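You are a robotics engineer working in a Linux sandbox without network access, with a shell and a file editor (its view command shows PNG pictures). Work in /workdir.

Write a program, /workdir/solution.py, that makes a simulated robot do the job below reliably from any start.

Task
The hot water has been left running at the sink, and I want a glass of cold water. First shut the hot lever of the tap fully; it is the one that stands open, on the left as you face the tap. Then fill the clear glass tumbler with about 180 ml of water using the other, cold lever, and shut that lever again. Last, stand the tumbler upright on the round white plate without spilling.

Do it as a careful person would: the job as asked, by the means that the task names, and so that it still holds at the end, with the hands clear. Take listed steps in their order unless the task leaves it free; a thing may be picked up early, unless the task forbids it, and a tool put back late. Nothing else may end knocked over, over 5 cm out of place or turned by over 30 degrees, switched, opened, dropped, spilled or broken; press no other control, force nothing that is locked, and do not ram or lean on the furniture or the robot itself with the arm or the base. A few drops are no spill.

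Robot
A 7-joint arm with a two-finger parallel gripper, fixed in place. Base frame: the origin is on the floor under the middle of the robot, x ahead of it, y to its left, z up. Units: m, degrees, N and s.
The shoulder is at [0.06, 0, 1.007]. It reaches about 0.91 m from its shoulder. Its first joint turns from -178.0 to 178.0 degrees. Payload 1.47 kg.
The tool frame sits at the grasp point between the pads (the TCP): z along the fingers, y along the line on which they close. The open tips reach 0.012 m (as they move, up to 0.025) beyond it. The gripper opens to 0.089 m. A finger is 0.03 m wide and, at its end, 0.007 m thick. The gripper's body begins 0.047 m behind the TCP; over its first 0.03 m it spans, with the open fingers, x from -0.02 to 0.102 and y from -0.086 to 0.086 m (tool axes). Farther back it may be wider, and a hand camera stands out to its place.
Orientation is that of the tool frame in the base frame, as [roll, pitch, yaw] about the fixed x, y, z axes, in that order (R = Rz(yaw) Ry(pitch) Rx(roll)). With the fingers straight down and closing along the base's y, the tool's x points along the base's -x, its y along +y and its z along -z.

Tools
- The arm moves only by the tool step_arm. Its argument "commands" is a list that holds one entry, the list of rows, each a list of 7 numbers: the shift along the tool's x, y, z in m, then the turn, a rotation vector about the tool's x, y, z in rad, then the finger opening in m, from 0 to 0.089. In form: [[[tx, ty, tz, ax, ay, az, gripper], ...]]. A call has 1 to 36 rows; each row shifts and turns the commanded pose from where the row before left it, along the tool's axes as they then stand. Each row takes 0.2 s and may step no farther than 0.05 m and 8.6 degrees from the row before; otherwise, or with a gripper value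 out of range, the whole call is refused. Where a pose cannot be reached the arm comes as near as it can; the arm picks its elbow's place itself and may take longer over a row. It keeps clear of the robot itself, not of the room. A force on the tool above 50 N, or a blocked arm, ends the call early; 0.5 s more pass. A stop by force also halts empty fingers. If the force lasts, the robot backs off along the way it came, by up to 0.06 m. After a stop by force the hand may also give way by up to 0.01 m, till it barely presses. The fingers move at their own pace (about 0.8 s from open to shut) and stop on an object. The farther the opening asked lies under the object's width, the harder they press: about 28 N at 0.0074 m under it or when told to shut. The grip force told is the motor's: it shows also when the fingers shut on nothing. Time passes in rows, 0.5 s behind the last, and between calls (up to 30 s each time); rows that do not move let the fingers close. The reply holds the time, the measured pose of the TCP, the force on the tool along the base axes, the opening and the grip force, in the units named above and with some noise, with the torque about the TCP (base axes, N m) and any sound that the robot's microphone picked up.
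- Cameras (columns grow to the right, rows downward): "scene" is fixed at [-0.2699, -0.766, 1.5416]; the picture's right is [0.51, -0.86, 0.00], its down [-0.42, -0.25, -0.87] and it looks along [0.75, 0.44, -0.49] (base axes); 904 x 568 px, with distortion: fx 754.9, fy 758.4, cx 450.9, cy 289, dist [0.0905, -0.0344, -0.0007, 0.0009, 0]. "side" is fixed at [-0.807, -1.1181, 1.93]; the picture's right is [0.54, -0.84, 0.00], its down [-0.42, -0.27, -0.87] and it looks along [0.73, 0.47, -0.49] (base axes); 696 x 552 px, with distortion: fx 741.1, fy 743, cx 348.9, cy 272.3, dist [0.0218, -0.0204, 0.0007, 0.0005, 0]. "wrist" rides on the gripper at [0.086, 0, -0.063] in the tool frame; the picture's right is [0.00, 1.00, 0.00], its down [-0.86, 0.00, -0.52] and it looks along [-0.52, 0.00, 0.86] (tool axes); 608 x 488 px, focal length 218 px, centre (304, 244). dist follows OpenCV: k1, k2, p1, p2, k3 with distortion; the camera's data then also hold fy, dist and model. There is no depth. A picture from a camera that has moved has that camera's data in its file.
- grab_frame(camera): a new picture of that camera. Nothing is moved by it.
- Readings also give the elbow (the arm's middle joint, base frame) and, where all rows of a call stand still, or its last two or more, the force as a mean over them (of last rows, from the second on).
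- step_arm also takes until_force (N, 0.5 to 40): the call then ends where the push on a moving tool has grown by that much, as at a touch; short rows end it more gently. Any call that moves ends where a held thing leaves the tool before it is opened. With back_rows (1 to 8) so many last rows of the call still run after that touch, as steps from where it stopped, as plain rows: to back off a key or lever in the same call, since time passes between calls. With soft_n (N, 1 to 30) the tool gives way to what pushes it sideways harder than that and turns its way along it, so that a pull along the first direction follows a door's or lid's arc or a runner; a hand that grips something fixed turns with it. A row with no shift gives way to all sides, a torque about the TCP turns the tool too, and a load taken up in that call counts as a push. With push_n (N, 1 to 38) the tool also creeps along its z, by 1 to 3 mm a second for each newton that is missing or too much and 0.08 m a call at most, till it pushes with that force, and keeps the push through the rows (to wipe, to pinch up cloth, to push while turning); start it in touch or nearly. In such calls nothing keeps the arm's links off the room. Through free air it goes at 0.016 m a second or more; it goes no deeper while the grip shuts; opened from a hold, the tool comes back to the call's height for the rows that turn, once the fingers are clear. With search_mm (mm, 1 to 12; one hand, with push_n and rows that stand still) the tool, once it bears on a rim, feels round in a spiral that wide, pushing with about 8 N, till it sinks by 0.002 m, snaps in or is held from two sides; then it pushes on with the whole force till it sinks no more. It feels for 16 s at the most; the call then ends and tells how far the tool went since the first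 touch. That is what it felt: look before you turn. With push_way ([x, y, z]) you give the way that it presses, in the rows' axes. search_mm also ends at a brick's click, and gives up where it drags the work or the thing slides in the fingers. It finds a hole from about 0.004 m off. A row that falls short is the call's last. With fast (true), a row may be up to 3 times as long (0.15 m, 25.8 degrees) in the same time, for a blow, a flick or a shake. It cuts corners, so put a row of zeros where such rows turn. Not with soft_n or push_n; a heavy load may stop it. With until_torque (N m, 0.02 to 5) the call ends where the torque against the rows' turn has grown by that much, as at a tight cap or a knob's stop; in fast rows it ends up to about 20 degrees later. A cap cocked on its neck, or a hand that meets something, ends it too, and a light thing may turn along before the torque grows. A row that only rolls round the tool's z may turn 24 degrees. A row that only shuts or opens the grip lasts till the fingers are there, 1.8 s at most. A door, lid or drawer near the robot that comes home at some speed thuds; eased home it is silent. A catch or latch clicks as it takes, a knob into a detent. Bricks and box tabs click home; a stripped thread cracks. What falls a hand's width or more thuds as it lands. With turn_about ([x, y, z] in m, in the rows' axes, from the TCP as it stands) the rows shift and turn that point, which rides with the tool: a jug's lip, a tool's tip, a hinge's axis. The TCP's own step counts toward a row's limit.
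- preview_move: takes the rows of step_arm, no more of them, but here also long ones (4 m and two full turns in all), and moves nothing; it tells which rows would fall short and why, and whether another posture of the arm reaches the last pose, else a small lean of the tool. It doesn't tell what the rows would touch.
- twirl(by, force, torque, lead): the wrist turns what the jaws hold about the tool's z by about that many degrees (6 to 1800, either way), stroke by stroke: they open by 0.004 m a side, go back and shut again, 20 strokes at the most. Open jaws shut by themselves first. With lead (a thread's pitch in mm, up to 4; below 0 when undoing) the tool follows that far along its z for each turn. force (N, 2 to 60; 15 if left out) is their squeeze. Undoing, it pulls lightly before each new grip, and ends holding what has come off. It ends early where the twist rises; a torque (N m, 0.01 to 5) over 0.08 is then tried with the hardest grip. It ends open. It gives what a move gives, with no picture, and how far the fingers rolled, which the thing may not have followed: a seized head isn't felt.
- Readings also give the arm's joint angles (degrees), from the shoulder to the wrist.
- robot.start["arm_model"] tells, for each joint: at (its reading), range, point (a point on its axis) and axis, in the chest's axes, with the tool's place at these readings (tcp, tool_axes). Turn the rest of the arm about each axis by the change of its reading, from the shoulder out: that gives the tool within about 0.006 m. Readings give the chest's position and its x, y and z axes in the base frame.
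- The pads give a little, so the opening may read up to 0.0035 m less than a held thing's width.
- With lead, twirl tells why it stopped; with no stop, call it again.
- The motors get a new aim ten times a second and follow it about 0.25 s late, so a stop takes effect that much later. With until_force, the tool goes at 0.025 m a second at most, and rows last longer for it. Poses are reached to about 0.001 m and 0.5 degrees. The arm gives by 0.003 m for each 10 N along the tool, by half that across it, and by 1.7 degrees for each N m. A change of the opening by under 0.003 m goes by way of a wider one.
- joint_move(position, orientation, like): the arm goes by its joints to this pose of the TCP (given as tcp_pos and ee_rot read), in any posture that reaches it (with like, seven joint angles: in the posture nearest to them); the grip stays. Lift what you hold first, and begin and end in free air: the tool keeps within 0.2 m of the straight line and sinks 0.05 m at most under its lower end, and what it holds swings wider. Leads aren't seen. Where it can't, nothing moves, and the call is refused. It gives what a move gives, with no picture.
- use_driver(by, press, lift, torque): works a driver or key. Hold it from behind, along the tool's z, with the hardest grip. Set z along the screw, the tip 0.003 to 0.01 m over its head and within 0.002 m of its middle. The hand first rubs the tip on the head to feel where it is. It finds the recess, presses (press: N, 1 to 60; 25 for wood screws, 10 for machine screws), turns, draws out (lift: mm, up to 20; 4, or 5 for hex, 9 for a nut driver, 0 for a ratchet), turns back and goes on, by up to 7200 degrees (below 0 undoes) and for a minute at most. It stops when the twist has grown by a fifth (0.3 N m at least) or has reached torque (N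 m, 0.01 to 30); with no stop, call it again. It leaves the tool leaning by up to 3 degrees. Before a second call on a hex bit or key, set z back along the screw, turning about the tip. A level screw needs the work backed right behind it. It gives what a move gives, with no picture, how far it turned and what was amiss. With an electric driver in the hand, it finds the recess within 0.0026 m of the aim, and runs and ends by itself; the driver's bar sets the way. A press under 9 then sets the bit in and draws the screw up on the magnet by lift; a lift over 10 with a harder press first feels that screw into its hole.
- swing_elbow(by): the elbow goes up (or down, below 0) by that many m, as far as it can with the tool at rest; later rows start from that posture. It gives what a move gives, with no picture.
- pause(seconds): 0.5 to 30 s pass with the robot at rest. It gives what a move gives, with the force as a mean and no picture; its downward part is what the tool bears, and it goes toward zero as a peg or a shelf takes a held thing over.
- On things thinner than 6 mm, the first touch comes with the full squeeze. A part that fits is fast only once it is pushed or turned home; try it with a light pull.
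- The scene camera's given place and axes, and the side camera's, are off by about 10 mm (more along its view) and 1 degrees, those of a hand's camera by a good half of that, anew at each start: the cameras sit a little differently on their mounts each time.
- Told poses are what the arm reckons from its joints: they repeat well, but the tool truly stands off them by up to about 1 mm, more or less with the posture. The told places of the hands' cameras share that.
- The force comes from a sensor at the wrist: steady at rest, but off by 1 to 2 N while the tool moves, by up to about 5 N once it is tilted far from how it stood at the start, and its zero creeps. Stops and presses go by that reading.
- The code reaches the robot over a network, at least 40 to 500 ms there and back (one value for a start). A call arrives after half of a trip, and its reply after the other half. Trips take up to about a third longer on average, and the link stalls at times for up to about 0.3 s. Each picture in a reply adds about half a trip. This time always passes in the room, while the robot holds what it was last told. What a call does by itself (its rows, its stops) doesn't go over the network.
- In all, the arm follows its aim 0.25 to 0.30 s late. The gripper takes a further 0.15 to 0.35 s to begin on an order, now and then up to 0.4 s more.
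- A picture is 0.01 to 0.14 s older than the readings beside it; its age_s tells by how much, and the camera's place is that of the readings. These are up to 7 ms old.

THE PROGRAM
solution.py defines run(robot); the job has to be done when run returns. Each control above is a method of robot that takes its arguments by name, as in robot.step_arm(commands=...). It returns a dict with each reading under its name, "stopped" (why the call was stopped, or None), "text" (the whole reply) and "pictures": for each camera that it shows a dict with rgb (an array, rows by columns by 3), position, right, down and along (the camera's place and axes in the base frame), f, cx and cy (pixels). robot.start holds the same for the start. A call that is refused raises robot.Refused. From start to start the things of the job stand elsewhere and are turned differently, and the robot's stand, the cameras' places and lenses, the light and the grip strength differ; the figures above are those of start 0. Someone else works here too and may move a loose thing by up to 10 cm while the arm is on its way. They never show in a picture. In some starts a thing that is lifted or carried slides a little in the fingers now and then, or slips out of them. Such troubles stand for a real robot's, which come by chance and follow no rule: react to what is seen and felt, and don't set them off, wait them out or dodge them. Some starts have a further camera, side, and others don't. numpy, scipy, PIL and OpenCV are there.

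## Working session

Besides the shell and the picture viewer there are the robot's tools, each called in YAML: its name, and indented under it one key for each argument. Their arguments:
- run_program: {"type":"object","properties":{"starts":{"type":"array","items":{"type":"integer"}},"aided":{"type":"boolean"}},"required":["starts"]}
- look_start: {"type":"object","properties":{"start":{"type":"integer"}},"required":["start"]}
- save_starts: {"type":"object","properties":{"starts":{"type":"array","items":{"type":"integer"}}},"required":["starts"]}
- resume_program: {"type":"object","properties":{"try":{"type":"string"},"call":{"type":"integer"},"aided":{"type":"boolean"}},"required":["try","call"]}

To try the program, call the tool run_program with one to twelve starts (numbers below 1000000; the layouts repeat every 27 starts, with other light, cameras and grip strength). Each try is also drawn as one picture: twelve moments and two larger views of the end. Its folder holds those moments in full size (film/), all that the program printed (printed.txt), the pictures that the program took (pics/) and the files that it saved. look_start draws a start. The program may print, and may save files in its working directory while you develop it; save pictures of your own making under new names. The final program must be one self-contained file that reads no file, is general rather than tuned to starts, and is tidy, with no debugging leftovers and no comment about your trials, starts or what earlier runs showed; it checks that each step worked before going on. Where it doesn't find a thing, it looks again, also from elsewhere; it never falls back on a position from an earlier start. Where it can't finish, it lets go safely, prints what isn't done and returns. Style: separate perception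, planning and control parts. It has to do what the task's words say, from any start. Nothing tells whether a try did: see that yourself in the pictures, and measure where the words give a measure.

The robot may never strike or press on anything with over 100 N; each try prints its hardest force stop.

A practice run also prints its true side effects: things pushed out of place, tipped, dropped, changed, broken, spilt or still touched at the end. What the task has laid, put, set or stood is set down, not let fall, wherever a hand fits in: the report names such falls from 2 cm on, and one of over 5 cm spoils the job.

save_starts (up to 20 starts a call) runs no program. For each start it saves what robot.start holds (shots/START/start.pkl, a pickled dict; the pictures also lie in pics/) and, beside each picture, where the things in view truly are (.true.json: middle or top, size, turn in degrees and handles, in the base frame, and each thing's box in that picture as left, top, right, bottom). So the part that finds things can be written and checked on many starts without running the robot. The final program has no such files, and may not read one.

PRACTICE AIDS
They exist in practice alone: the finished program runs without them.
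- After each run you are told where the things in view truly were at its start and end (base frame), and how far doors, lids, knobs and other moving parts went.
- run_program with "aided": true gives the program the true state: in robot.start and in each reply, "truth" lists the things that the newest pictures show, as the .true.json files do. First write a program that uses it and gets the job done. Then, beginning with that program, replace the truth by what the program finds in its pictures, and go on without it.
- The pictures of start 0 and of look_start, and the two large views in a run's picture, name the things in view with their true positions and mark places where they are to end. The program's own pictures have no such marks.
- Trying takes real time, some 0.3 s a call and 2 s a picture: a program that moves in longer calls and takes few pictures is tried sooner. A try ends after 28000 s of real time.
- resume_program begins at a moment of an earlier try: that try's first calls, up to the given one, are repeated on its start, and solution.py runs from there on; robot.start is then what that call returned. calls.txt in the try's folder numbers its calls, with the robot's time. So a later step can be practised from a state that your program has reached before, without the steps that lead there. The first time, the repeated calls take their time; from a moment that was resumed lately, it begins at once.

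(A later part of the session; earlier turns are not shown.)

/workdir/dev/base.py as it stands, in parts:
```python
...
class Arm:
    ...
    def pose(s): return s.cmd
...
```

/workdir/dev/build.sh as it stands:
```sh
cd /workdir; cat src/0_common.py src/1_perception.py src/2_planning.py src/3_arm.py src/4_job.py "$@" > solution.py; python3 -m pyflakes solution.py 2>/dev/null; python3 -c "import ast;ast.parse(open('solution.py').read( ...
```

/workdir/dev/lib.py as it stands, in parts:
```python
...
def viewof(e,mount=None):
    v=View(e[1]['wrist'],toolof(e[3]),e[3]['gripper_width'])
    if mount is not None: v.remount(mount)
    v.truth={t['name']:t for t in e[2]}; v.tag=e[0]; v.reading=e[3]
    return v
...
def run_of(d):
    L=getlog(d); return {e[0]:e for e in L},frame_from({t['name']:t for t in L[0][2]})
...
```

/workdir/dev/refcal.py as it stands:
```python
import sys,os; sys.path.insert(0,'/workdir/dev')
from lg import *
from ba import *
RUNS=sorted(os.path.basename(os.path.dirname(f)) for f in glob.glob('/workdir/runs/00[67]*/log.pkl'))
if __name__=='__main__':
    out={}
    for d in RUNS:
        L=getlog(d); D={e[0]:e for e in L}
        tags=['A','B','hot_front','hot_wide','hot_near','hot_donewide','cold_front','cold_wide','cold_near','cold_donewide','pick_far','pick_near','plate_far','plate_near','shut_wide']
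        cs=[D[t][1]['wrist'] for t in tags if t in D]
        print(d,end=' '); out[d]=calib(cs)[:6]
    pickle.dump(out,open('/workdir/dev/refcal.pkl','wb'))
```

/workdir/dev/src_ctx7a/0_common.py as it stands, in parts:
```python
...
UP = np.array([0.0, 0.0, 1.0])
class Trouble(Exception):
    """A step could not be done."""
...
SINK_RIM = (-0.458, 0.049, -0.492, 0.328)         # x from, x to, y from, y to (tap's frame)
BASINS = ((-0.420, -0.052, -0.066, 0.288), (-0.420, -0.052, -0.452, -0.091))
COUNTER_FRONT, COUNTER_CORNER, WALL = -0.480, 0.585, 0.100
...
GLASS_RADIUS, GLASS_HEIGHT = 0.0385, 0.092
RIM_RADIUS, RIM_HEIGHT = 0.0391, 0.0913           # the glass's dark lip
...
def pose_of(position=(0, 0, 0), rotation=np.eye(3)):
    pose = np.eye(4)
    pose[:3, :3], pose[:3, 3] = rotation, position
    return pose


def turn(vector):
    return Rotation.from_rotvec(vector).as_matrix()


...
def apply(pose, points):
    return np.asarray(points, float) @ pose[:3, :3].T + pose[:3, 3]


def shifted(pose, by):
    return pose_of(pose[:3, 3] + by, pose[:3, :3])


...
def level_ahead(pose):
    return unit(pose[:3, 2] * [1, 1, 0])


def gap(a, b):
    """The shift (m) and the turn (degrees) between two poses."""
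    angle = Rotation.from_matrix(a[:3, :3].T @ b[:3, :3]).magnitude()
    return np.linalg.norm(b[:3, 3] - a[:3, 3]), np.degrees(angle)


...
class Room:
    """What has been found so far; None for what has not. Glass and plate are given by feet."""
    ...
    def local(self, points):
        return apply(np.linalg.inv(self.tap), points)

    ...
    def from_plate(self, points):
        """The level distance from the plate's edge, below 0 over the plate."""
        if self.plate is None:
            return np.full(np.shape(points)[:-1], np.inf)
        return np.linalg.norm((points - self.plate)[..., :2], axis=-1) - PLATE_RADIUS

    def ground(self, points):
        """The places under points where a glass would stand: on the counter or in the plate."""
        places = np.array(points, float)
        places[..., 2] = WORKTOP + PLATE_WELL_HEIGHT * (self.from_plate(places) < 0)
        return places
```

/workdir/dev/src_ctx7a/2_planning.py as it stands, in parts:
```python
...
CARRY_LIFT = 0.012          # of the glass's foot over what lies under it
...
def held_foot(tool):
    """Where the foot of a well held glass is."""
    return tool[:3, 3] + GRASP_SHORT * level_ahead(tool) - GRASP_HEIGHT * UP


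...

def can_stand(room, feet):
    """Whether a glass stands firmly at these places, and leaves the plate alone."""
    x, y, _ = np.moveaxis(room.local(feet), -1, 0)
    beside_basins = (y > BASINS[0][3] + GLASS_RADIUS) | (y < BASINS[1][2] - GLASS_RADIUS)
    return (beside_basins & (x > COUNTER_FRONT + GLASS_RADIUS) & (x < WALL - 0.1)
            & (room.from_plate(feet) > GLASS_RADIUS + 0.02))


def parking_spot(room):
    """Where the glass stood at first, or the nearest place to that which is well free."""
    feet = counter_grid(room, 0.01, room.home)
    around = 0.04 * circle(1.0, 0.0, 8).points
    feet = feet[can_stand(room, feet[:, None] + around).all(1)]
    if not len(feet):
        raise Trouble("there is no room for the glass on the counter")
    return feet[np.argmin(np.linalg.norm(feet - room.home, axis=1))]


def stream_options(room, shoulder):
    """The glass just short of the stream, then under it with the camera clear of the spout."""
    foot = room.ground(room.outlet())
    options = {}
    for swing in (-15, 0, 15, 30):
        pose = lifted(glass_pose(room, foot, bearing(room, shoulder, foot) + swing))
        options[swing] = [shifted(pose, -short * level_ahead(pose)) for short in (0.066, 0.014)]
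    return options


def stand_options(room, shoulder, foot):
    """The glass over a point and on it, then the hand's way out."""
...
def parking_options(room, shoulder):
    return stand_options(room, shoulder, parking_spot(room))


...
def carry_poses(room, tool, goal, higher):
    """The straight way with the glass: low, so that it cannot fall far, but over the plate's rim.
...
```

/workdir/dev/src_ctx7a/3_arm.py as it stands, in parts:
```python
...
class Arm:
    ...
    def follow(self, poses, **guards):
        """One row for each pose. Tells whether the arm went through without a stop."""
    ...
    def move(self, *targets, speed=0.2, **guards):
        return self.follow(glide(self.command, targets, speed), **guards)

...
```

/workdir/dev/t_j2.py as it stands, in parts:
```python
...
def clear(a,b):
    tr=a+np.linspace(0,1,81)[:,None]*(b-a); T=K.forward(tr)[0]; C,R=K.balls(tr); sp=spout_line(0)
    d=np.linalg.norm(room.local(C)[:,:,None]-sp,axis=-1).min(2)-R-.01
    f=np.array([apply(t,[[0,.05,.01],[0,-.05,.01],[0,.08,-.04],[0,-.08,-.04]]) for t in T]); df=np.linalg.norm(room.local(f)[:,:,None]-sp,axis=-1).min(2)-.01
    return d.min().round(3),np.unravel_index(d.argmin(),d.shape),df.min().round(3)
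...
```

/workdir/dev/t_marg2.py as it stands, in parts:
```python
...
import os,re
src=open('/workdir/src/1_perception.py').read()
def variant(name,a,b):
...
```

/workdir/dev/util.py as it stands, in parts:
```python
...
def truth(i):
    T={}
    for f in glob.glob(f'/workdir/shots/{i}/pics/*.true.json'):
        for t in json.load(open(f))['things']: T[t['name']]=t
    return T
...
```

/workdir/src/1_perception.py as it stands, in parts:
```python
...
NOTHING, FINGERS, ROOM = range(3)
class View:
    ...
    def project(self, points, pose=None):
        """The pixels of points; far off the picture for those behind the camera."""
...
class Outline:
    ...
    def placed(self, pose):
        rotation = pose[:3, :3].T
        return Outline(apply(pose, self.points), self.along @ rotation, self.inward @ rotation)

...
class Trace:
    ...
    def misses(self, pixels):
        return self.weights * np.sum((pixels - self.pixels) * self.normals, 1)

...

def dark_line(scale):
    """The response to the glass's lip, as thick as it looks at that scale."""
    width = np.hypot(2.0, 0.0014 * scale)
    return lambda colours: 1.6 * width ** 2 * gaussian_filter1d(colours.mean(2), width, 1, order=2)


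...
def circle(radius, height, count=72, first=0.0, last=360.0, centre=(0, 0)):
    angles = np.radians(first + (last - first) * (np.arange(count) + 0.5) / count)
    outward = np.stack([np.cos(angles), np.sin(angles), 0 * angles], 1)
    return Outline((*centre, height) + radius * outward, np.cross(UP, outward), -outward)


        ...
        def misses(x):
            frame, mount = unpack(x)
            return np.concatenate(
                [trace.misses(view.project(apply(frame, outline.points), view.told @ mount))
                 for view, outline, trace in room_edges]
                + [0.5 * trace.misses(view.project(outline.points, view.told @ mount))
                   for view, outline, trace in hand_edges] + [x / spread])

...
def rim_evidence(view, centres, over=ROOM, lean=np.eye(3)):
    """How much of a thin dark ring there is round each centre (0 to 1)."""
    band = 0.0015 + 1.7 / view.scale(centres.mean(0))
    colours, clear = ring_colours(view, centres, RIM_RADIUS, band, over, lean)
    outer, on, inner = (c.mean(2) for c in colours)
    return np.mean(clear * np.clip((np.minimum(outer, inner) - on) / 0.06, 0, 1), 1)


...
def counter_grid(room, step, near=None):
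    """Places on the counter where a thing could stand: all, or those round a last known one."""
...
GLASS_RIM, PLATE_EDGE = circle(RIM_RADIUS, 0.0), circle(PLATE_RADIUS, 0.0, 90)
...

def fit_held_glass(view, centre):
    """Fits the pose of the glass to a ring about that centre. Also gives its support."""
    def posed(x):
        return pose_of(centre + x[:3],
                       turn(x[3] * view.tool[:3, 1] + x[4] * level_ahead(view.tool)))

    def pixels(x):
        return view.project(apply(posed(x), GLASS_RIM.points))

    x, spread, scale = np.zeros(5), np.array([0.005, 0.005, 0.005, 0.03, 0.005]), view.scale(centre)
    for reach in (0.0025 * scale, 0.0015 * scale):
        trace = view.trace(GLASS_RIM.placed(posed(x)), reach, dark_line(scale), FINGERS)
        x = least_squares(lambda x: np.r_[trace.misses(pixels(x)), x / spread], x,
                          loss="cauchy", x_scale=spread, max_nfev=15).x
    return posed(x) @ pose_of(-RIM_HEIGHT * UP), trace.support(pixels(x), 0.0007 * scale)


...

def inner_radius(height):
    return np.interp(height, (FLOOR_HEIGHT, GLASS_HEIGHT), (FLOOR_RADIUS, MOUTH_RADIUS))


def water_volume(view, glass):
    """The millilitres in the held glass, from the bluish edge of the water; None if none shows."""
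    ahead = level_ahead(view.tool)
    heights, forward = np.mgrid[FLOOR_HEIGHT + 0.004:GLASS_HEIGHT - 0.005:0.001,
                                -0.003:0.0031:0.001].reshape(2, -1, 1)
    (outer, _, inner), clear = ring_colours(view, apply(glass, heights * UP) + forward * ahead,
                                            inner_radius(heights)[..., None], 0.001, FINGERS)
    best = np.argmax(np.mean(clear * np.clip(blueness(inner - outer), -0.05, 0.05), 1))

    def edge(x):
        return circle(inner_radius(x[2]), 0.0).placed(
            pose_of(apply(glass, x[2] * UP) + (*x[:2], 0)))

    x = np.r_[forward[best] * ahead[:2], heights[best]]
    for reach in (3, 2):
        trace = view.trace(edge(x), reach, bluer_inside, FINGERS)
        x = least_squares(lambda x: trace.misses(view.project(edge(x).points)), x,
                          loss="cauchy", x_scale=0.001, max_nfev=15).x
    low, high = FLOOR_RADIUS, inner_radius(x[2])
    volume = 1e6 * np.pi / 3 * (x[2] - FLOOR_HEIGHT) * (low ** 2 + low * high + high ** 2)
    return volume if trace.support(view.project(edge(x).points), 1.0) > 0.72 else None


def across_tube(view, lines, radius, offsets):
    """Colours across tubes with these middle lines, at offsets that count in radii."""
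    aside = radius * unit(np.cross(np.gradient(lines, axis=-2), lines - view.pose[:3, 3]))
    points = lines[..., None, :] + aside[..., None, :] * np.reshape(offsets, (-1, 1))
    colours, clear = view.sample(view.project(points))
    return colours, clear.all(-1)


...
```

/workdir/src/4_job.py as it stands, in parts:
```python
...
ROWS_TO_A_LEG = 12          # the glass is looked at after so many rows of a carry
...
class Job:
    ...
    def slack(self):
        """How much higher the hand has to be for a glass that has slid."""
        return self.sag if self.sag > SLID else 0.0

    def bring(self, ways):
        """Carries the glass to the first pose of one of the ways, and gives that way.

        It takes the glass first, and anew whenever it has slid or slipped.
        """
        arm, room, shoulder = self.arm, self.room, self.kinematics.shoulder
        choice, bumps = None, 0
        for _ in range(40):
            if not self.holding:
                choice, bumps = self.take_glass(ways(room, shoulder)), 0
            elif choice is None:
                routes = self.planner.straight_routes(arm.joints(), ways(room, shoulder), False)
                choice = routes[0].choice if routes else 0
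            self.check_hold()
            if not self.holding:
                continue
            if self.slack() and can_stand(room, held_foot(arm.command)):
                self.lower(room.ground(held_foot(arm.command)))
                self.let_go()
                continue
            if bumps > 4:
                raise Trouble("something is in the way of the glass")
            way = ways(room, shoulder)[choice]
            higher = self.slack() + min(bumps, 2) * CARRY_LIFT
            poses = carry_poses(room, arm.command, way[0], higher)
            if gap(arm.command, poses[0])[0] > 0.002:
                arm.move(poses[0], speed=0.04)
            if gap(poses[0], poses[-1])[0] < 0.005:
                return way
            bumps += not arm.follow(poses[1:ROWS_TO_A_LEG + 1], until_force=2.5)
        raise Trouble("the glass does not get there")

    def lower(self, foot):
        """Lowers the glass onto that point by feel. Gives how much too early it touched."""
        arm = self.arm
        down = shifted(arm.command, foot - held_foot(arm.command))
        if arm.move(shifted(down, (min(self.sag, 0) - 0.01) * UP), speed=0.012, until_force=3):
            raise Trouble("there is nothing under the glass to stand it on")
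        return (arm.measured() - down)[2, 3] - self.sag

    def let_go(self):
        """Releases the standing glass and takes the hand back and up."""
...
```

```bash
cd /workdir; python3 - <<'E'
def sub(f,a,b):
    s=open(f).read(); assert s.count(a)==1,(f,a,s.count(a)); open(f,'w').write(s.replace(a,b))
P='src/1_perception.py'
sub(P,'''def dark_line(scale):
    """The response to the glass's lip, as thick as it looks at that scale."""
    width = np.hypot(2.0, 0.0014 * scale)
    return lambda colours: 1.6 * width ** 2 * gaussian_filter1d(colours.mean(2), width, 1, order=2)
''','''def dark_line(scale, gain=1.6):
    """The response to the glass's lip, as thick as it looks at that scale."""
    width = np.hypot(2.0, 0.0014 * scale)
    return lambda colours: gain * width ** 2 * gaussian_filter1d(colours.mean(2), width, 1, order=2)
''')
s=open(P).read()
a=s.index('def fit_held_glass'); b=s.index('def inner_radius')
s=s[:a]+'''def fit_held_lip(view, centre):
    """Fits the lip's pose to a ring about that centre. Gives its support and the pose.

    Only a deeply dark line counts in full: the water's edge and the glass's floor are paler.
    """
    def posed(x):
        return pose_of(centre + x[:3],
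                       turn(x[3] * view.tool[:3, 1] + x[4] * level_ahead(view.tool)))

    def pixels(x):
        return view.project(apply(posed(x), GLASS_RIM.points))

    x, spread, scale = np.zeros(5), np.array([0.005, 0.005, 0.005, 0.03, 0.01]), view.scale(centre)
    for reach in (0.0025 * scale, 0.0015 * scale):
        trace = view.trace(GLASS_RIM.placed(posed(x)), reach, dark_line(scale, 0.4), FINGERS)
        x = least_squares(lambda x: np.r_[trace.misses(pixels(x)), x / spread], x,
                          loss="cauchy", x_scale=spread, max_nfev=15).x
    return trace.support(pixels(x), 0.001 * scale), posed(x)


def find_held_glass(view):
    """The glass's pose between the fingers, wherever it has slid to; None if it is not there."""
    axes, fits = (level_ahead(view.tool), view.tool[:3, 1], UP), []
    for top in np.arange(0.044, -0.02, -0.012):
        offsets = np.mgrid[-0.015:0.025:0.001, -0.003:0.0031:0.0015, top - 0.012:top:0.001]
        centres = view.tool[:3, 3] + offsets.reshape(3, -1).T @ axes
        fits.append(fit_held_lip(view, centres[np.argmax(rim_evidence(view, centres, FINGERS))]))
    support, lip = max(fits, key=lambda fit: fit[0])
    return lip @ pose_of(-RIM_HEIGHT * UP) if support > 0.65 else None


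'''+s[b:]
open(P,'w').write(s)
E
cd dev; cat > t_held.py <<'E'
from lib import *
import os,time
runs=[os.path.basename(os.path.dirname(p)) for p in sorted(glob.glob('/workdir/runs/01[1-9]*/log.pkl'))][int(sys.argv[1])::2]
_f=fit_held_lip; got=[]
def fit_held_lip(v,c): r=_f(v,c); got.append(r); return r
for d in runs:
    L,tap=run_of(d); pos=[];oth=[0];marg=[];none=[0];err=[];vol=[]
    for i,(tag,e) in enumerate(L.items()):
        if not any(k in tag for k in ('close_in','check_hold')): continue
        mount,rv=e[4]; v=viewof(e,mount)
        if 'tumbler' not in v.truth: continue
        t=np.array(v.truth['tumbler']['centre'])+.0453*UP; dist=np.linalg.norm((t-v.tool[:3,3])[:2])
        got.clear(); t0=time.process_time(); g=find_held_glass(v); dt=time.process_time()-t0; B=[(l[:3,3]-t,s) for s,l in got]
        if dist>.03: none+=[s for _,s in B]; continue
        pos.append(max([s for o,s in B if np.linalg.norm(o)<.006],default=0)); oth.append(max([s for o,s in B if np.linalg.norm(o)>=.006],default=0)); marg.append(pos[-1]-oth[-1])
        if g is not None:
            err.append(apply(g,RIM_HEIGHT*UP)-t); w=water_volume(v,g)
            if w: vol.append(round(w))
    print(d,'true',np.sort(pos)[:2].round(2),'other',np.sort(oth)[-2:].round(2),'margin',np.sort(marg)[:2].round(2),'none',np.max(none).round(2),'zerr',(1e3*np.array(err)[:,2]).mean().round(1),(1e3*np.array(err)[:,2]).std().round(1),round(dt,2),vol,flush=True)
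E
(timeout 560 python3 t_held.py 0 > /tmp/m0.txt 2>&1 & timeout 560 python3 t_held.py 1 > /tmp/m3.txt 2>&1; wait); cat /tmp/m0.txt /tmp/m3.txt | sort
```

```text
011_start43 true [0 0] other [0 0] margin [0 0] none 0 zerr -1.3 0.3 0.17 [57, 136, 176, 166, 165, 166, 164, 164, 164, 163, 164, 164, 165, 165, 164]
011_start45 true [0 0] other [0 0] margin [0 0] none 0 zerr -1.4 0.4 0.16 [49, 127, 177, 167, 166, 168, 166, 165, 166, 166, 166, 166, 166, 166, 166, 165]
013_start107 true [0 0] other [0 0] margin [0 0] none 0 zerr -0.8 0.3 0.15 [60, 141, 177, 167, 166, 165, 166, 165, 165, 165, 165, 165, 165, 164, 165, 165]
013_start2 true [0 0] other [0 0] margin [0 0] none 0 zerr -1.3 0.3 0.18 [63, 139, 180, 168, 168, 168, 168, 168, 168, 168, 168, 169, 168, 168, 167, 168, 168]
014_start108 true [0 0] other [0 0] margin [0 0] none 0 zerr -0.7 0.3 0.17 [45, 145, 180, 169, 168, 169, 168, 168, 169, 168, 169, 168, 169, 169, 168]
014_start112 true [0 0] other [0 0] margin [0 0] none 0 zerr -1.5 0.3 0.17 [49, 130, 178, 168, 167, 167, 167, 166, 167, 167, 168, 167, 167, 166]
014_start116 true [0 0] other [0 0] margin [0 0] none 0 zerr -1.3 0.4 0.15 [57, 141, 179, 168, 167, 168, 167, 167, 168, 167, 167, 167, 168, 167, 167]
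014_start118 true [0 0] other [0 0] margin [0 0] none 0 zerr -0.1 0.2 0.17 [33, 108, 147, 179, 168, 168, 168, 168, 167, 167, 167, 167, 167, 167, 167]
015_start217 true [0 0] other [0 0] margin [0 0] none 0 zerr -2.1 0.3 0.15 [320, 319, 54, 143, 178, 179, 177, 178, 177, 176, 176, 176, 176, 177, 177, 176, 176, 175]
015_start219 true [0 0] other [0 0] margin [0 0] none 0 zerr -0.2 0.3 0.16 [51, 152, 180, 180, 180, 179, 179, 179, 179, 180, 180, 180, 180, 179]
015_start221 true [0 0] other [0 0] margin [0 0] none 0 zerr -1.1 0.4 0.16 [39, 121, 183, 183, 183, 185, 184, 184, 184, 184, 184, 185, 185, 184, 184]
015_start222 true [0 0] other [0 0] margin [0 0] none 0 zerr -0.9 0.4 0.17 [45, 132, 181, 182, 181, 182, 181, 181, 181, 181, 181, 182, 181, 181, 181, 181, 181, 181]
015_start223 true [0 0] other [0 0] margin [0 0] none 0 zerr -0.7 0.4 0.17 [320]
015_start225 true [0 0] other [0 0] margin [0 0] none 0 zerr -1.2 0.4 0.16 [52, 146, 181, 181, 181, 182, 180, 180, 179, 179, 179, 179, 179, 180, 180, 180, 179]
015_start227 true [0 0] other [0 0] margin [0 0] none 0 zerr -1.3 0.2 0.16 [56, 150, 181, 181, 180, 181, 181, 180, 180, 180, 179, 180, 180, 180]
015_start235 true [0 0] other [0 0] margin [0 0] none 0 zerr -1.1 0.4 0.16 [56, 150, 183, 178, 180, 179, 180, 180, 180, 180, 180, 180]
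```

```bash
cd /workdir; python3 - <<'E'
def sub(f,a,b):
    s=open(f).read(); assert s.count(a)==1,(f,a,s.count(a)); open(f,'w').write(s.replace(a,b))
P='src/1_perception.py'
sub(P,'FLOOR_HEIGHT + 0.004:GLASS_HEIGHT - 0.005:0.001,','FLOOR_HEIGHT + 0.004:GLASS_HEIGHT - 0.014:0.001,')
sub('dev/t_held.py',"def fit_held_lip(v,c): r=_f(v,c); got.append(r); return r\n","def spy(v,c): r=_f(v,c); got.append(r); return r\nimport lib; lib.fit_held_lip=spy\n")
E
cd dev; (timeout 560 python3 t_held.py 0 > /tmp/m0.txt 2>&1 & timeout 560 python3 t_held.py 1 > /tmp/m3.txt 2>&1; wait); cat /tmp/m0.txt /tmp/m3.txt | sort
```

```text
011_start43 true [0.86 0.86] other [0.68 0.69] margin [0.26 0.28] none 0.36 zerr -1.3 0.3 0.19 [57, 136, 176, 166, 165, 166, 164, 164, 164, 163, 164, 164, 165, 165, 164]
011_start45 true [0.85 0.87] other [0.64 0.7 ] margin [0.24 0.28] none 0.44 zerr -1.4 0.4 0.16 [49, 127, 177, 167, 166, 168, 166, 165, 166, 166, 166, 166, 166, 166, 166, 165]
013_start107 true [0.86 0.86] other [0.73 0.75] margin [0.24 0.24] none 0.45 zerr -0.8 0.3 0.16 [60, 141, 177, 167, 166, 165, 166, 165, 165, 165, 165, 165, 165, 164, 165, 165]
013_start2 true [0.89 0.9 ] other [0.73 0.73] margin [0.21 0.22] none 0.39 zerr -1.3 0.3 0.21 [63, 139, 180, 168, 168, 168, 168, 168, 168, 168, 168, 169, 168, 168, 167, 168, 168]
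014_start108 true [0.89 0.9 ] other [0.72 0.76] margin [0.23 0.26] none 0.35 zerr -0.7 0.3 0.17 [45, 145, 180, 169, 168, 169, 168, 168, 169, 168, 169, 168, 169, 169, 168]
014_start112 true [0.88 0.88] other [0.71 0.71] margin [0.22 0.23] none 0.31 zerr -1.5 0.3 0.18 [49, 130, 178, 168, 167, 167, 167, 166, 167, 167, 168, 167, 167, 166]
014_start116 true [0.89 0.9 ] other [0.78 0.83] margin [0.16 0.18] none 0.39 zerr -1.3 0.4 0.17 [57, 141, 179, 168, 167, 168, 167, 167, 168, 167, 167, 167, 168, 167, 167]
014_start118 true [0.91 0.92] other [0.74 0.82] margin [0.18 0.22] none 0.37 zerr -0.1 0.2 0.17 [33, 108, 147, 179, 168, 168, 168, 168, 167, 167, 167, 167, 167, 167, 167]
015_start217 true [0.87 0.88] other [0.68 0.69] margin [0.23 0.26] none 0.32 zerr -2.1 0.3 0.16 [54, 143, 178, 179, 177, 178, 177, 176, 176, 176, 176, 177, 177, 176, 176, 175]
015_start219 true [0.9 0.9] other [0.71 0.81] margin [0.15 0.22] none 0.4 zerr -0.2 0.3 0.17 [51, 152, 180, 180, 180, 179, 179, 179, 179, 180, 180, 180, 180, 179]
015_start221 true [0.9 0.9] other [0.71 0.76] margin [0.22 0.27] none 0.34 zerr -1.1 0.4 0.16 [39, 121, 183, 183, 183, 185, 184, 184, 184, 184, 184, 185, 185, 184, 184]
015_start222 true [0.86 0.88] other [0.74 0.75] margin [0.18 0.21] none 0.36 zerr -0.9 0.4 0.18 [45, 132, 181, 182, 181, 182, 181, 181, 181, 181, 181, 182, 181, 181, 181, 181, 181, 181]
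015_start223 true [0.94 0.96] other [0.61 0.62] margin [0.33 0.34] none 0.41 zerr -0.7 0.4 0.17 []
015_start225 true [0.83 0.9 ] other [0.7  0.75] margin [0.23 0.24] none 0.38 zerr -1.2 0.4 0.15 [52, 146, 181, 181, 181, 182, 180, 180, 179, 179, 179, 179, 179, 180, 180, 180, 179]
015_start227 true [0.89 0.89] other [0.75 0.83] margin [0.1  0.19] none 0.35 zerr -1.3 0.2 0.16 [56, 150, 181, 181, 180, 181, 181, 180, 180, 180, 179, 180, 180, 180]
015_start235 true [0.75 0.77] other [0.68 0.69] margin [0.14 0.23] none 0.34 zerr -1.1 0.4 0.16 [56, 150, 183, 178, 180, 179, 180, 180, 180, 180, 180, 180]
```

```bash
cd /workdir; sed -i 's/if support > 0.65 else None/if support > 0.6 else None/' src/1_perception.py; cd dev; cat > t_wat.py <<'E'
from lib import *
import os,lib
runs=[os.path.basename(os.path.dirname(p)) for p in sorted(glob.glob('/workdir/runs/01[1-9]*/log.pkl'))][int(sys.argv[1])::2]
src=open('/workdir/src/1_perception.py').read(); a=src.index('def water_volume'); b=src.index('def across_tube')
code=src[a:b]; code=code[:code.rindex('    return volume')]+'    return volume, trace.support(view.project(edge(x).points), 1.0)\n'; exec(code)
for d in runs:
    L,tap=run_of(d); out=[]
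    for i,(tag,e) in enumerate(L.items()):
        if 'check_hold' not in tag: continue
        mount,rv=e[4]; v=viewof(e,mount); g=find_held_glass(v); room=Room(**rv)
        if g is not None and room.local(g[:3,3])[1]<.1: w,s=water_volume(v,g); out.append(f'{w:.0f}:{s:.2f}')
    print(d,*out,flush=True)
E
(timeout 560 python3 t_wat.py 0 > /tmp/m0.txt 2>&1 & timeout 560 python3 t_wat.py 1 > /tmp/m3.txt 2>&1; wait); cat /tmp/m0.txt /tmp/m3.txt | sort
```

```text
011_start43 64:0.21 260:0.13 57:0.93 136:0.96 176:0.94 166:0.95 165:0.94
011_start45 23:0.14 26:0.16 49:0.94 127:0.95 177:0.96 167:0.95
013_start107 244:0.09 197:0.18 60:0.97 141:0.96 177:0.91 167:0.90
013_start2 213:0.10 63:0.98 139:0.98 180:0.97 168:0.96
014_start108 51:0.17 246:0.19 45:0.97 145:0.96 180:0.97 169:0.99
014_start112 60:0.14 129:0.14 144:0.13 49:0.97 130:0.99 178:1.00 168:0.98 167:0.93
014_start116 98:0.21 141:0.21 57:1.00 141:0.97 179:0.97 168:0.99 167:0.99
014_start118 246:0.18 43:0.18 33:0.99 108:0.99 147:0.98 179:0.97 168:0.98 168:0.93
015_start217 119:0.17 158:0.15 54:0.84 143:0.91 178:0.83 179:0.87
015_start219 149:0.12 256:0.15 51:0.97 152:0.95 180:0.92 180:0.92
015_start221 234:0.22 126:0.11 111:0.09 39:1.00 121:1.00 183:0.97 183:1.00 183:1.00
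015_start222 190:0.11 123:0.12 45:0.97 132:0.99 181:0.97 182:0.96 181:0.96
015_start223
015_start225 271:0.11 262:0.16 52:0.90 146:0.94 181:0.93 181:0.94 181:0.91
015_start227 25:0.27 28:0.33 56:0.95 150:0.97 181:0.98 181:0.97
015_start235 252:0.18 260:0.18 56:0.83 150:0.78 183:0.72 182:0.68 180:0.61
```

```bash
cd /workdir; python3 - <<'E'
def sub(f,a,b):
    s=open(f).read(); assert s.count(a)==1,(f,a,s.count(a)); open(f,'w').write(s.replace(a,b))
P='src/1_perception.py'
sub(P,'1.0) > 0.72 else None','1.0) > 0.55 else None')
L='src/2_planning.py'
s=open(L).read()
a=s.index('def can_stand'); b=s.index('def stream_options')
s=s[:a]+'''def can_stand(room, feet):
    """Whether a glass stands level at these places, off the sink's rim and the plate."""
    x, y, _ = np.moveaxis(room.local(feet), -1, 0)
    beside_sink = (y > SINK_RIM[3] + GLASS_RADIUS) | (y < SINK_RIM[2] - GLASS_RADIUS)
    return (beside_sink & (x > COUNTER_FRONT + GLASS_RADIUS) & (x < WALL - 0.1)
            & (room.from_plate(feet) > GLASS_RADIUS + 0.02))


def free_spot(room, near, within, margin):
    """The nearest place where the glass can stand with that margin all round, or None."""
    feet = counter_grid(room, 0.01, near)
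    distances = np.linalg.norm((feet - near)[:, :2], axis=1)
    around = margin * circle(1.0, 0.0, 8).points
    free = can_stand(room, feet[:, None] + around).all(1) & (distances < within)
    return feet[free][np.argmin(distances[free])] if free.any() else None


'''+s[b:]
open(L,'w').write(s)
sub(L,'''    return stand_options(room, shoulder, parking_spot(room))
''','''    """To where the glass stood at first, or near there."""
    foot = free_spot(room, room.home, 0.18, 0.04)
    if foot is None:
        raise Trouble("there is no room for the glass on the counter")
    return stand_options(room, shoulder, foot)
''')
J='src/4_job.py'
sub(J,'''        It takes the glass first, and anew whenever it has slid or slipped.
''','''        It takes the glass first, and anew where it has slid and can be stood down nearby.
''')
sub(J,'''            if self.slack() and can_stand(room, held_foot(arm.command)):
                self.lower(room.ground(held_foot(arm.command)))
                self.let_go()
                continue
            if bumps > 4:
                raise Trouble("something is in the way of the glass")
            way = ways(room, shoulder)[choice]
            higher = self.slack() + min(bumps, 2) * CARRY_LIFT
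            poses = carry_poses(room, arm.command, way[0], higher)
            if gap(arm.command, poses[0])[0] > 0.002:
                arm.move(poses[0], speed=0.04)
            if gap(poses[0], poses[-1])[0] < 0.005:
                return way
            bumps += not arm.follow(poses[1:ROWS_TO_A_LEG + 1], until_force=2.5)
        raise Trouble("the glass does not get there")
''','''            if bumps > 4:
                raise Trouble("something is in the way of the glass")
            way, foot = ways(room, shoulder)[choice], held_foot(arm.command)
            refuge = free_spot(room, foot, 0.08, 0.005) if self.slack() else None
            goal = way[0] if refuge is None else shifted(arm.command, refuge - foot)
            poses = carry_poses(room, arm.command, goal, self.slack() + min(bumps, 2) * CARRY_LIFT)
            there = gap(poses[0], poses[-1])[0] < 0.005
            if there and refuge is not None:
                self.lower(refuge)
                self.let_go()
                continue
            if gap(arm.command, poses[0])[0] > 0.002:
                arm.move(poses[0], speed=0.04)
            if there:
                return way
            bumps += not arm.follow(poses[1:ROWS_TO_A_LEG + 1], until_force=2.5)
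        raise Trouble("the glass does not get there")
''')
E
cat dev/fake.py; grep -n "GLASS_RIM\|fit_round_thing\|fit_held_glass\|parking_spot" src/* dev/fake.py dev/wrap.py
```

```text
# kinematic stand-in for the robot: checks the program's flow and its planning without pictures
import sys,time; sys.path.insert(0,'/workdir/dev')
import util
exec(''.join(open(f'/workdir/src/{f}.py').read() for f in ('0_common','1_perception','2_planning','3_arm','4_job')))
np.set_printoptions(precision=3,suppress=True,linewidth=200)
import os; ROUGH=os.environ.get('ROUGH'); RNG=np.random.default_rng(int(ROUGH or 0))
class Fake:
    class Refused(Exception): pass
    def __init__(s,i,move=None,pmove=None):
        s.start=util.load(i); T=util.truth(i); s.room=Room(util.frame_from(T)); s.K=Kinematics(s.start); s.q=np.array(s.start['joint angles'])
        s.room.glass=np.r_[T['tumbler']['centre'][:2],WORKTOP]; s.room.plate=np.r_[T['plate']['top'][:2],WORKTOP]; s.lev={HOT:60.,COLD:0.}
        s.cmd=s.K.forward(s.q[None])[0][0]; s.open=.089; s.w=.089; s.held=None; s.onlever=None; s.t=0; s.vol=0; s.worst={}; s.jumps=0; s.move=move; s.pmove=pmove; s.calls=0; s.pics=0
    def reply(s,stop=None):
        s.calls+=1; s.t+=.3
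        return {'tcp_pos':s.cmd[:3,3].copy(),'ee_rot':Rotation.from_matrix(s.cmd[:3,:3]).as_euler('xyz',degrees=True),'joint angles':s.q.copy(),'gripper_width':s.w,'stopped':stop,'time_s':s.t}
    def note(s,k,v):
        if v<s.worst.get(k,(9,))[0]: s.worst[k]=(round(float(v),3),round(s.t))
    def check(s):
        C,R=s.K.balls(s.q[None]); T=s.K.forward(s.q[None])[0][0]
        s.note('arm',(distance_to_room(s.room,C,False)-R).min())
        f=apply(T,[[x,y*(s.w/2+d),z] for x in (-.015,.015) for y in (1,-1) for d,z in ((.007,.02),(.03,-.035))])
        s.note('fing',np.linalg.norm(s.room.local(f)[:,None]-spout_line(0)[9:],axis=-1).min()-.011)
        s.note('stand',(distance_to_stand(C-s.K.shoulder)-R).min()); s.note('elb',C[0,0,2]-1.007)
        s.note('lim',np.minimum(s.q-s.K.limits[:,0],s.K.limits[:,1]-s.q).min()/100)
    def step_arm(s,commands,until_force=None,soft_n=None):
        rows=commands[0]; assert 1<=len(rows)<=36; s.t+=.5
        for r in rows:
            assert np.linalg.norm(r[:3])<=.05 and np.degrees(np.linalg.norm(r[3:6]))<=8.6,r
            s.t+=max(.2,np.linalg.norm(r[:3])/.025 if until_force else 0); new=s.cmd@pose_of(r[:3],turn(r[3:6])); stop=None
            if s.held is not None:
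                foot=apply(new,s.held); g=s.room.ground(foot)
                if foot[2]<g[2]-.0005: new=shifted(new,g-foot); foot=g; stop='force'; assert until_force
                s.room.glass=foot
                if np.linalg.norm((foot-s.room.outlet())[:2])<.038: s.vol+=.2*.75*s.lev[COLD]
            if s.onlever:
                x,_,z=s.room.local(new[:3,3]); a=np.degrees(np.arctan2(-x,z-LEVER_AXIS_HEIGHT))
                if a<-3: new=s.cmd; stop='force'; assert until_force
                s.lev[s.onlever]=max(a,0)
            q,miss=s.K.inverse(new[None],s.q[None],6); s.note('-jerk',-np.abs(q[0]-s.q).max()/100); s.q=q[0]; s.cmd=new; s.note('-miss',-miss[0]); s.check()
            if r[6]!=s.open:
                s.open=s.w=r[6]; s.held=s.onlever=None; p=new[:3,3]
                for side in (HOT,COLD):
                    if r[6]==0 and np.linalg.norm(apply(s.room.tap,lever_point(side,s.lev[side],LEVER_HANDLE))-p)<.01: s.onlever=side; s.w=.013
                if r[6]==ON_GLASS and np.linalg.norm(held_foot(new)-s.room.glass)<.01: s.held=apply(np.linalg.inv(new),s.room.glass); s.w=.078
            if s.move is not None and np.linalg.norm(new[:3,3]-s.room.glass)<.18: s.room.glass=s.room.glass+s.room.tap[:3,:3]@np.r_[s.move,0]; s.move=None
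            if s.pmove is not None and s.held is not None and s.vol>100 and s.lev[COLD]<1: s.room.plate=s.room.plate+s.room.tap[:3,:3]@np.r_[s.pmove,0]; s.pmove=None
            if stop: return s.reply(stop)
        return s.reply()
    def joint_move(s,position,orientation,like):
        if ROUGH and RNG.random()<.25: raise s.Refused()
        if ROUGH: like=s.K.inverse(s.K.forward(np.array([like]))[0],np.array([like])+RNG.normal(0,8,7),20)[0][0]
        a,b=s.q,np.array(like); s.jumps+=1; s.t+=1+np.abs(b-a).max()/45
        for u in np.linspace(0,1,20): s.q=a+u*(b-a); s.check()
        s.cmd=pose_of(position,Rotation.from_euler('xyz',orientation,degrees=True).as_matrix()); return s.reply()
    def pause(s,seconds): s.t+=seconds+.5; return s.reply()
    def grab_frame(s,camera): s.pics+=1; s.t+=.3; return {'pictures':{'wrist':None}}
class View:
    def __init__(s,p,tool=None,opening=None): s.tool=tool
    def remount(s,m): pass
find_sink=lambda v:(R.room.tap,2); fit_sink=lambda v,t,m,r:(R.room.tap,m,1); find_swivel=lambda v,r:0.; find_lever=lambda v,r,side:R.lev[side]
find_glass=lambda v,r,near=None:R.room.glass.copy(); find_plate=lambda v,r,near=None:R.room.plate.copy(); find_held_glass=lambda v:pose_of(R.room.glass); water_volume=lambda v,g:R.vol
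_reach=Job.reach; LOG=[]
def reach(self,o,m,d):
    r=_reach(self,o,m,d); LOG.append('NONE' if r is None else ('J' if r.posture is not None else '')+'%.1f'%r.cost); return r
Job.reach=reach
if __name__=='__main__':
    print=lambda *a,_p=print,**k: None if a[0].startswith(('Done','The glass holds')) else _p(*a,**k)
    for a in sys.argv[1:]:
        i,*m=a.split(','); m=[float(x) for x in m]; R=Fake(int(i),m[:2] or None,m[2:] or None); LOG.clear(); t=time.process_time(); run(R)
        print(a,' '.join(LOG),'| t',round(R.t),'calls',R.calls,'pics',R.pics,'cpu',round(time.process_time()-t),'vol',round(R.vol),R.worst,flush=True)
src/1_perception.py:341:GLASS_RIM, PLATE_EDGE = circle(RIM_RADIUS, 0.0), circle(PLATE_RADIUS, 0.0, 90)
src/1_perception.py:351:        support, lip = fit_ring(view, GLASS_RIM, centre, dark_line(view.scale(centre)), 4, 0.02)
src/1_perception.py:376:        return view.project(apply(posed(x), GLASS_RIM.points))
src/1_perception.py:380:        trace = view.trace(GLASS_RIM.placed(posed(x)), reach, dark_line(scale, 0.4), FINGERS)
```

```bash
cd /workdir/dev; python3 fake.py 100 101,0.05,0.05 102,0,-0.06,0.05,0.05 | cut -c1-300; cd ..; cp dev/wrap.py /tmp/wrap_rim.py; cat >> /tmp/wrap_rim.py <<'E'
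def can_stand(room, feet):   # test of the leaning glass: allow the rim
    x, y, _ = np.moveaxis(room.local(feet), -1, 0)
    return ((y > BASINS[0][3] + GLASS_RADIUS - .005) & (x > COUNTER_FRONT + GLASS_RADIUS) & (x < WALL - 0.1) & (room.from_plate(feet) > GLASS_RADIUS + 0.02))
E
sh dev/build.sh /tmp/wrap_rim.py
```

```text
100 0.3 0.6 0.1 0.8 2.9 0.9 1.5 0.6 1.4 2.4 1.1 1.0 | t 315 calls 125 pics 35 cpu 12 vol 178 {'-jerk': (-0.147, 37), '-miss': (-0.0, 315), 'arm': (0.02, 171), 'fing': (0.036, 52), 'stand': (0.045, 3), 'elb': (0.089, 26), 'lim': (0.032, 222)}
101,0.05,0.05 0.4 0.7 0.1 0.5 J2.8 J1.1 1.0 0.7 1.4 1.2 1.8 0.6 0.8 | t 316 calls 128 pics 36 cpu 16 vol 178 {'-jerk': (-0.16, 30), '-miss': (-0.0, 316), 'arm': (0.02, 176), 'fing': (0.036, 52), 'stand': (0.039, 13), 'elb': (0.067, 243), 'lim': (0.27, 186)}
102,0,-0.06,0.05,0.05 J1.2 0.7 0.3 0.5 2.4 J1.4 0.7 J1.7 J2.2 1.3 J1.7 J1.3 J1.7 | t 320 calls 136 pics 35 cpu 15 vol 178 {'arm': (0.02, 176), 'fing': (0.047, 247), 'stand': (-0.011, 317), 'elb': (0.018, 310), 'lim': (0.267, 122), '-jerk': (-0.209, 37), '-miss': (-0.023, 305)}
```

run_program:
  starts: [223,221]
  aided: true

```text
start 223: the program ran to its end; ended at 357 s after 161 calls; force stops 0; side effects: none; picture: runs/016_start223/film.png
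truly, at the start (base frame, m): hot tap middle [0.454, -0.563, 0.977], turned to 60.0 degrees (shut 0.0, open 85.0); tumbler middle [0.481, -0.071, 0.96], turned -45.0 degrees; plate top [0.781, -0.274, 0.92], turned 39.0 degrees; twin lever tap spout middle [0.362, -0.561, 1.141], turned to 0.0 degrees (shut 0.0, open 60.0)
truly, at the end (base frame, m): hot tap middle [0.467, -0.576, 0.987], turned to 0.0 degrees (shut 0.0, open 85.0); tumbler middle [0.78, -0.275, 0.966], turned -36.0 degrees; plate top [0.781, -0.274, 0.92], turned 39.0 degrees; side plate middle [0.781, -0.274, 0.924], turned 39.0 degrees; left sink stopper middle [0.631, -0.403, 0.93], turned -135.0 degrees; table lamp middle [0.778, 0.149, 1.049], turned -45.0 degrees
truly, parts that move: hot tap turns from 0 (shut) to 85 (open) degrees: 60 at the start, 0 to 60 on the way, 0 at the end; twin lever tap spout turns from 0 (shut) to 60 (open) degrees: 0 at the start, 0 to 0 on the way, 0 at the end; cold tap turns from 0 (shut) to 85 (open) degrees: 0 at the start, 0 to 22.6 on the way, 0 at the end; lamp switch slides from 0 (shut) to 3 (open) mm: -0 at the start, -0 to -0 on the way, -0 at the end
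] [-50  38 -36  77  83  61 -85]
    press_home (array([ 0.0049, -0.0712,  1.0324]), 0.0123)
    jump (True, array([-10, -33, -43, 106,  -9,  82, -13]), array([-11, -33, -42, 106,  -8,  82, -14]))
    jump (True, array([ 36, -47, -42, 113, -38,  91,  31]), array([ 33, -45, -41, 113, -35,  89,  29]))
    reach ((-0.02, 8), 1.37, True)
26_read_lever 285.4 [ 11 -49 -23 147 -80  56  83] [('hot ', 0.0, None), ('tumb', [0.482, -0.07, 0.96], 0)]
    find_plate [ 0.7808 -0.2746  0.914 ]
    find_lever 0.5
The glass holds about 182 ml.
    reach ((np.float64(-9.467324347162396), -30), 0.68, False)
27_close_in 298.4 [ 16 -31  17 151 -67  71 117] [('hot ', 0.0, None), ('tumb', [0.482, -0.07, 0.96], 0)]
    find_plate [ 0.781  -0.2746  0.914 ]
    find_glass [ 0.4814 -0.0702  0.914 ]
28_close_in 302.2 [ 12 -21  17 155 -76  66 131] [('hot ', 0.0, None), ('tumb', [0.482, -0.07, 0.96], 0)]
    find_plate [ 0.7819 -0.2753  0.914 ]
    find_glass [ 0.482  -0.0708  0.914 ]
29_close_in 307.8 [  6 -18  10 153 -87  60 131] [('hot ', 0.0, None), ('tumb', [0.482, -0.07, 0.96], 0)]
    find_plate [ 0.7808 -0.2744  0.914 ]
30_check_hold 313.4 [  6 -20  10 152 -86  59 129] [('hot ', 0.0, None), ('tumb', [0.481, -0.071, 0.972], 0)]
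    find_plate [ 0.7808 -0.2747  0.914 ]
    check_hold (0.0009, 0.0788, 0.3)
31_check_hold 320.2 [  0  -6   3 139 -97  52 130] [('hot ', 0.0, None), ('tumb', [0.559, -0.124, 0.971], 0)]
    find_plate [ 0.7812 -0.2751  0.914 ]
    check_hold (0.0009, 0.0788, 0.3)
32_check_hold 327.1 [  -4    8   -1  124 -103   45  128] [('hot ', 0.0, None), ('tumb', [0.637, -0.177, 0.971], 0)]
    find_plate [ 0.7805 -0.275   0.914 ]
    check_hold (0.0007, 0.0788, 0.5)
33_check_hold 334.1 [  -9   20   -4  104 -101   38  120] [('hot ', 0.0, None), ('tumb', [0.715, -0.23, 0.992], 1)]
    find_plate [ 0.7815 -0.275   0.914 ]
    check_hold (0.0007, 0.0788, 0.7)
34_check_hold 340.4 [-13  34  -4  85 -95  32 112] [('hot ', 0.0, None), ('tumb', [0.78, -0.275, 0.991], 0)]
    find_plate None
    check_hold (0.0008, 0.0788, 0.7)
    stopped 345.7 stopped in row 18: the force on the tool changed by as much as was asked; the commanded pose now lies on the row's line, as far along as the tool got [0.0, 0.0, -2.5] [-12  36  -4  85 -99  32 116]
    lower -0.0001
35_see_it_stand 354.2 [ -7  18  -3 100 -93  38 111] [('hot ', 0.0, None), ('tumb', [0.78, -0.275, 0.966], 0)]
    find_plate [ 0.7808 -0.2743  0.914 ]
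    find_glass [ 0.7803 -0.275   0.92  ]
Done.
cpu 25.250591156 time 356.8

start 221: the program ran to its end; ended at 430 s after 214 calls; force stops 0; side effects: none; picture: runs/016_start221/film.png
truly, at the start (base frame, m): hot tap middle [0.563, 0.525, 0.977], turned to 60.0 degrees (shut 0.0, open 85.0); tumbler middle [0.071, 0.552, 0.96], turned 45.0 degrees; plate top [0.149, 0.844, 0.92], turned 122.0 degrees; twin lever tap spout middle [0.561, 0.432, 1.141], turned to 0.0 degrees (shut 0.0, open 60.0)
truly, at the end (base frame, m): hot tap middle [0.576, 0.537, 0.987], turned to -0.0 degrees (shut 0.0, open 85.0); tumbler middle [0.148, 0.847, 0.966], turned -16.0 degrees; plate top [0.149, 0.844, 0.92], turned 122.0 degrees; side plate middle [0.149, 0.844, 0.924], turned 122.0 degrees; left sink stopper middle [0.403, 0.701, 0.93], turned -45.0 degrees; table lamp middle [-0.148, 0.849, 1.049], turned 45.0 degrees; lamp switch middle [-0.125, 0.825, 0.945], slid to -0.0 (shut 0.0, open 0.003)
truly, parts that move: hot tap turns from 0 (shut) to 85 (open) degrees: 60 at the start, -0 to 60 on the way, -0 at the end; twin lever tap spout turns from 0 (shut) to 60 (open) degrees: 0 at the start, 0 to 0 on the way, 0 at the end; cold tap turns from 0 (shut) to 85 (open) degrees: 0 at the start, 0 to 23.3 on the way, 0 at the end; lamp switch slides from 0 (shut) to 3 (open) mm: -0 at the start, -0 to -0 on the way, -0 at the end
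ay([ 0.0141, -0.0667,  1.032 ]), 0.0139)
    reach ((0.02, 0), 0.68, False)
32_read_lever 331.6 [ 25 -16  51 120 -56  44  89] [('hot ', -0.0, None), ('tumb', [0.073, 0.547, 0.96], 0), ('cold', 0.1, None)]
    find_plate None
    find_lever 1.0
    reach ((20, 34, -10), 1.05, False)
    press_home (array([ 0.0264, -0.0657,  1.0321]), 0.0023)
    reach ((0.0, 0), 0.66, False)
33_read_lever 371.3 [ 29 -20  47 123 -54  43  88] [('hot ', -0.0, None), ('tumb', [0.073, 0.547, 0.96], 0), ('cold', 0.0, None)]
    find_plate None
    find_lever 1.0
The glass holds about 182 ml.
    reach ((np.float64(103.46490834576592), 30), 1.06, False)
34_close_in 384.6 [  68    5  -14  117   72   84 -122] [('hot ', -0.0, None), ('tumb', [0.073, 0.547, 0.96], 0)]
    find_plate [0.1486 0.8436 0.914 ]
    find_glass [0.0737 0.5474 0.914 ]
35_close_in 387.2 [  73   12  -17  121   76   80 -131] [('hot ', -0.0, None), ('tumb', [0.073, 0.547, 0.96], 0)]
    find_plate [0.1495 0.8421 0.914 ]
    find_glass [0.0737 0.5477 0.914 ]
36_close_in 391.8 [  78   12  -12  120   81   73 -129] [('hot ', -0.0, None), ('tumb', [0.073, 0.547, 0.96], 0)]
    find_plate None
37_check_hold 395.9 [  77   11  -12  120   81   73 -128] [('hot ', -0.0, None), ('tumb', [0.074, 0.547, 0.972], 0)]
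    find_plate None
    check_hold (0.0013, 0.0777, 1.5)
38_check_hold 401.8 [  78   21   -9  107   89   63 -122] [('hot ', -0.0, None), ('tumb', [0.098, 0.64, 0.971], 0)]
    find_plate [0.1493 0.8444 0.914 ]
    check_hold (0.0014, 0.0777, 2.6)
39_check_hold 407.9 [  82   31  -10   90   94   52 -113] [('hot ', -0.0, None), ('tumb', [0.12, 0.731, 0.99], 1)]
    find_plate [0.1484 0.8477 0.914 ]
    check_hold (0.0024, 0.0771, 1.6)
40_check_hold 413.7 [  85   47  -12   65   94   40 -100] [('hot ', -0.0, None), ('tumb', [0.143, 0.823, 0.991], 1)]
    find_plate None
    check_hold (0.0021, 0.0771, 1.6)
41_check_hold 416.8 [ 86  53 -13  56  92  37 -95] [('hot ', -0.0, None), ('tumb', [0.149, 0.847, 0.991], 1)]
    find_plate None
    check_hold (0.0023, 0.0771, 1.8)
    stopped 421.1 stopped in row 17: the force on the tool changed by as much as was asked; the commanded pose now lies on the row's line, as far along as the tool got [0.2, 0.1, -2.5] [ 85  55 -11  57  94  36 -98]
    lower -0.0002
42_see_it_stand 428.3 [  81   34  -10   79   91   40 -101] [('hot ', -0.0, None), ('tumb', [0.148, 0.847, 0.966], 0)]
    find_plate [0.1487 0.8436 0.914 ]
    find_glass [0.1483 0.8468 0.92  ]
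Done.
cpu 34.193245291 time 430.1
```

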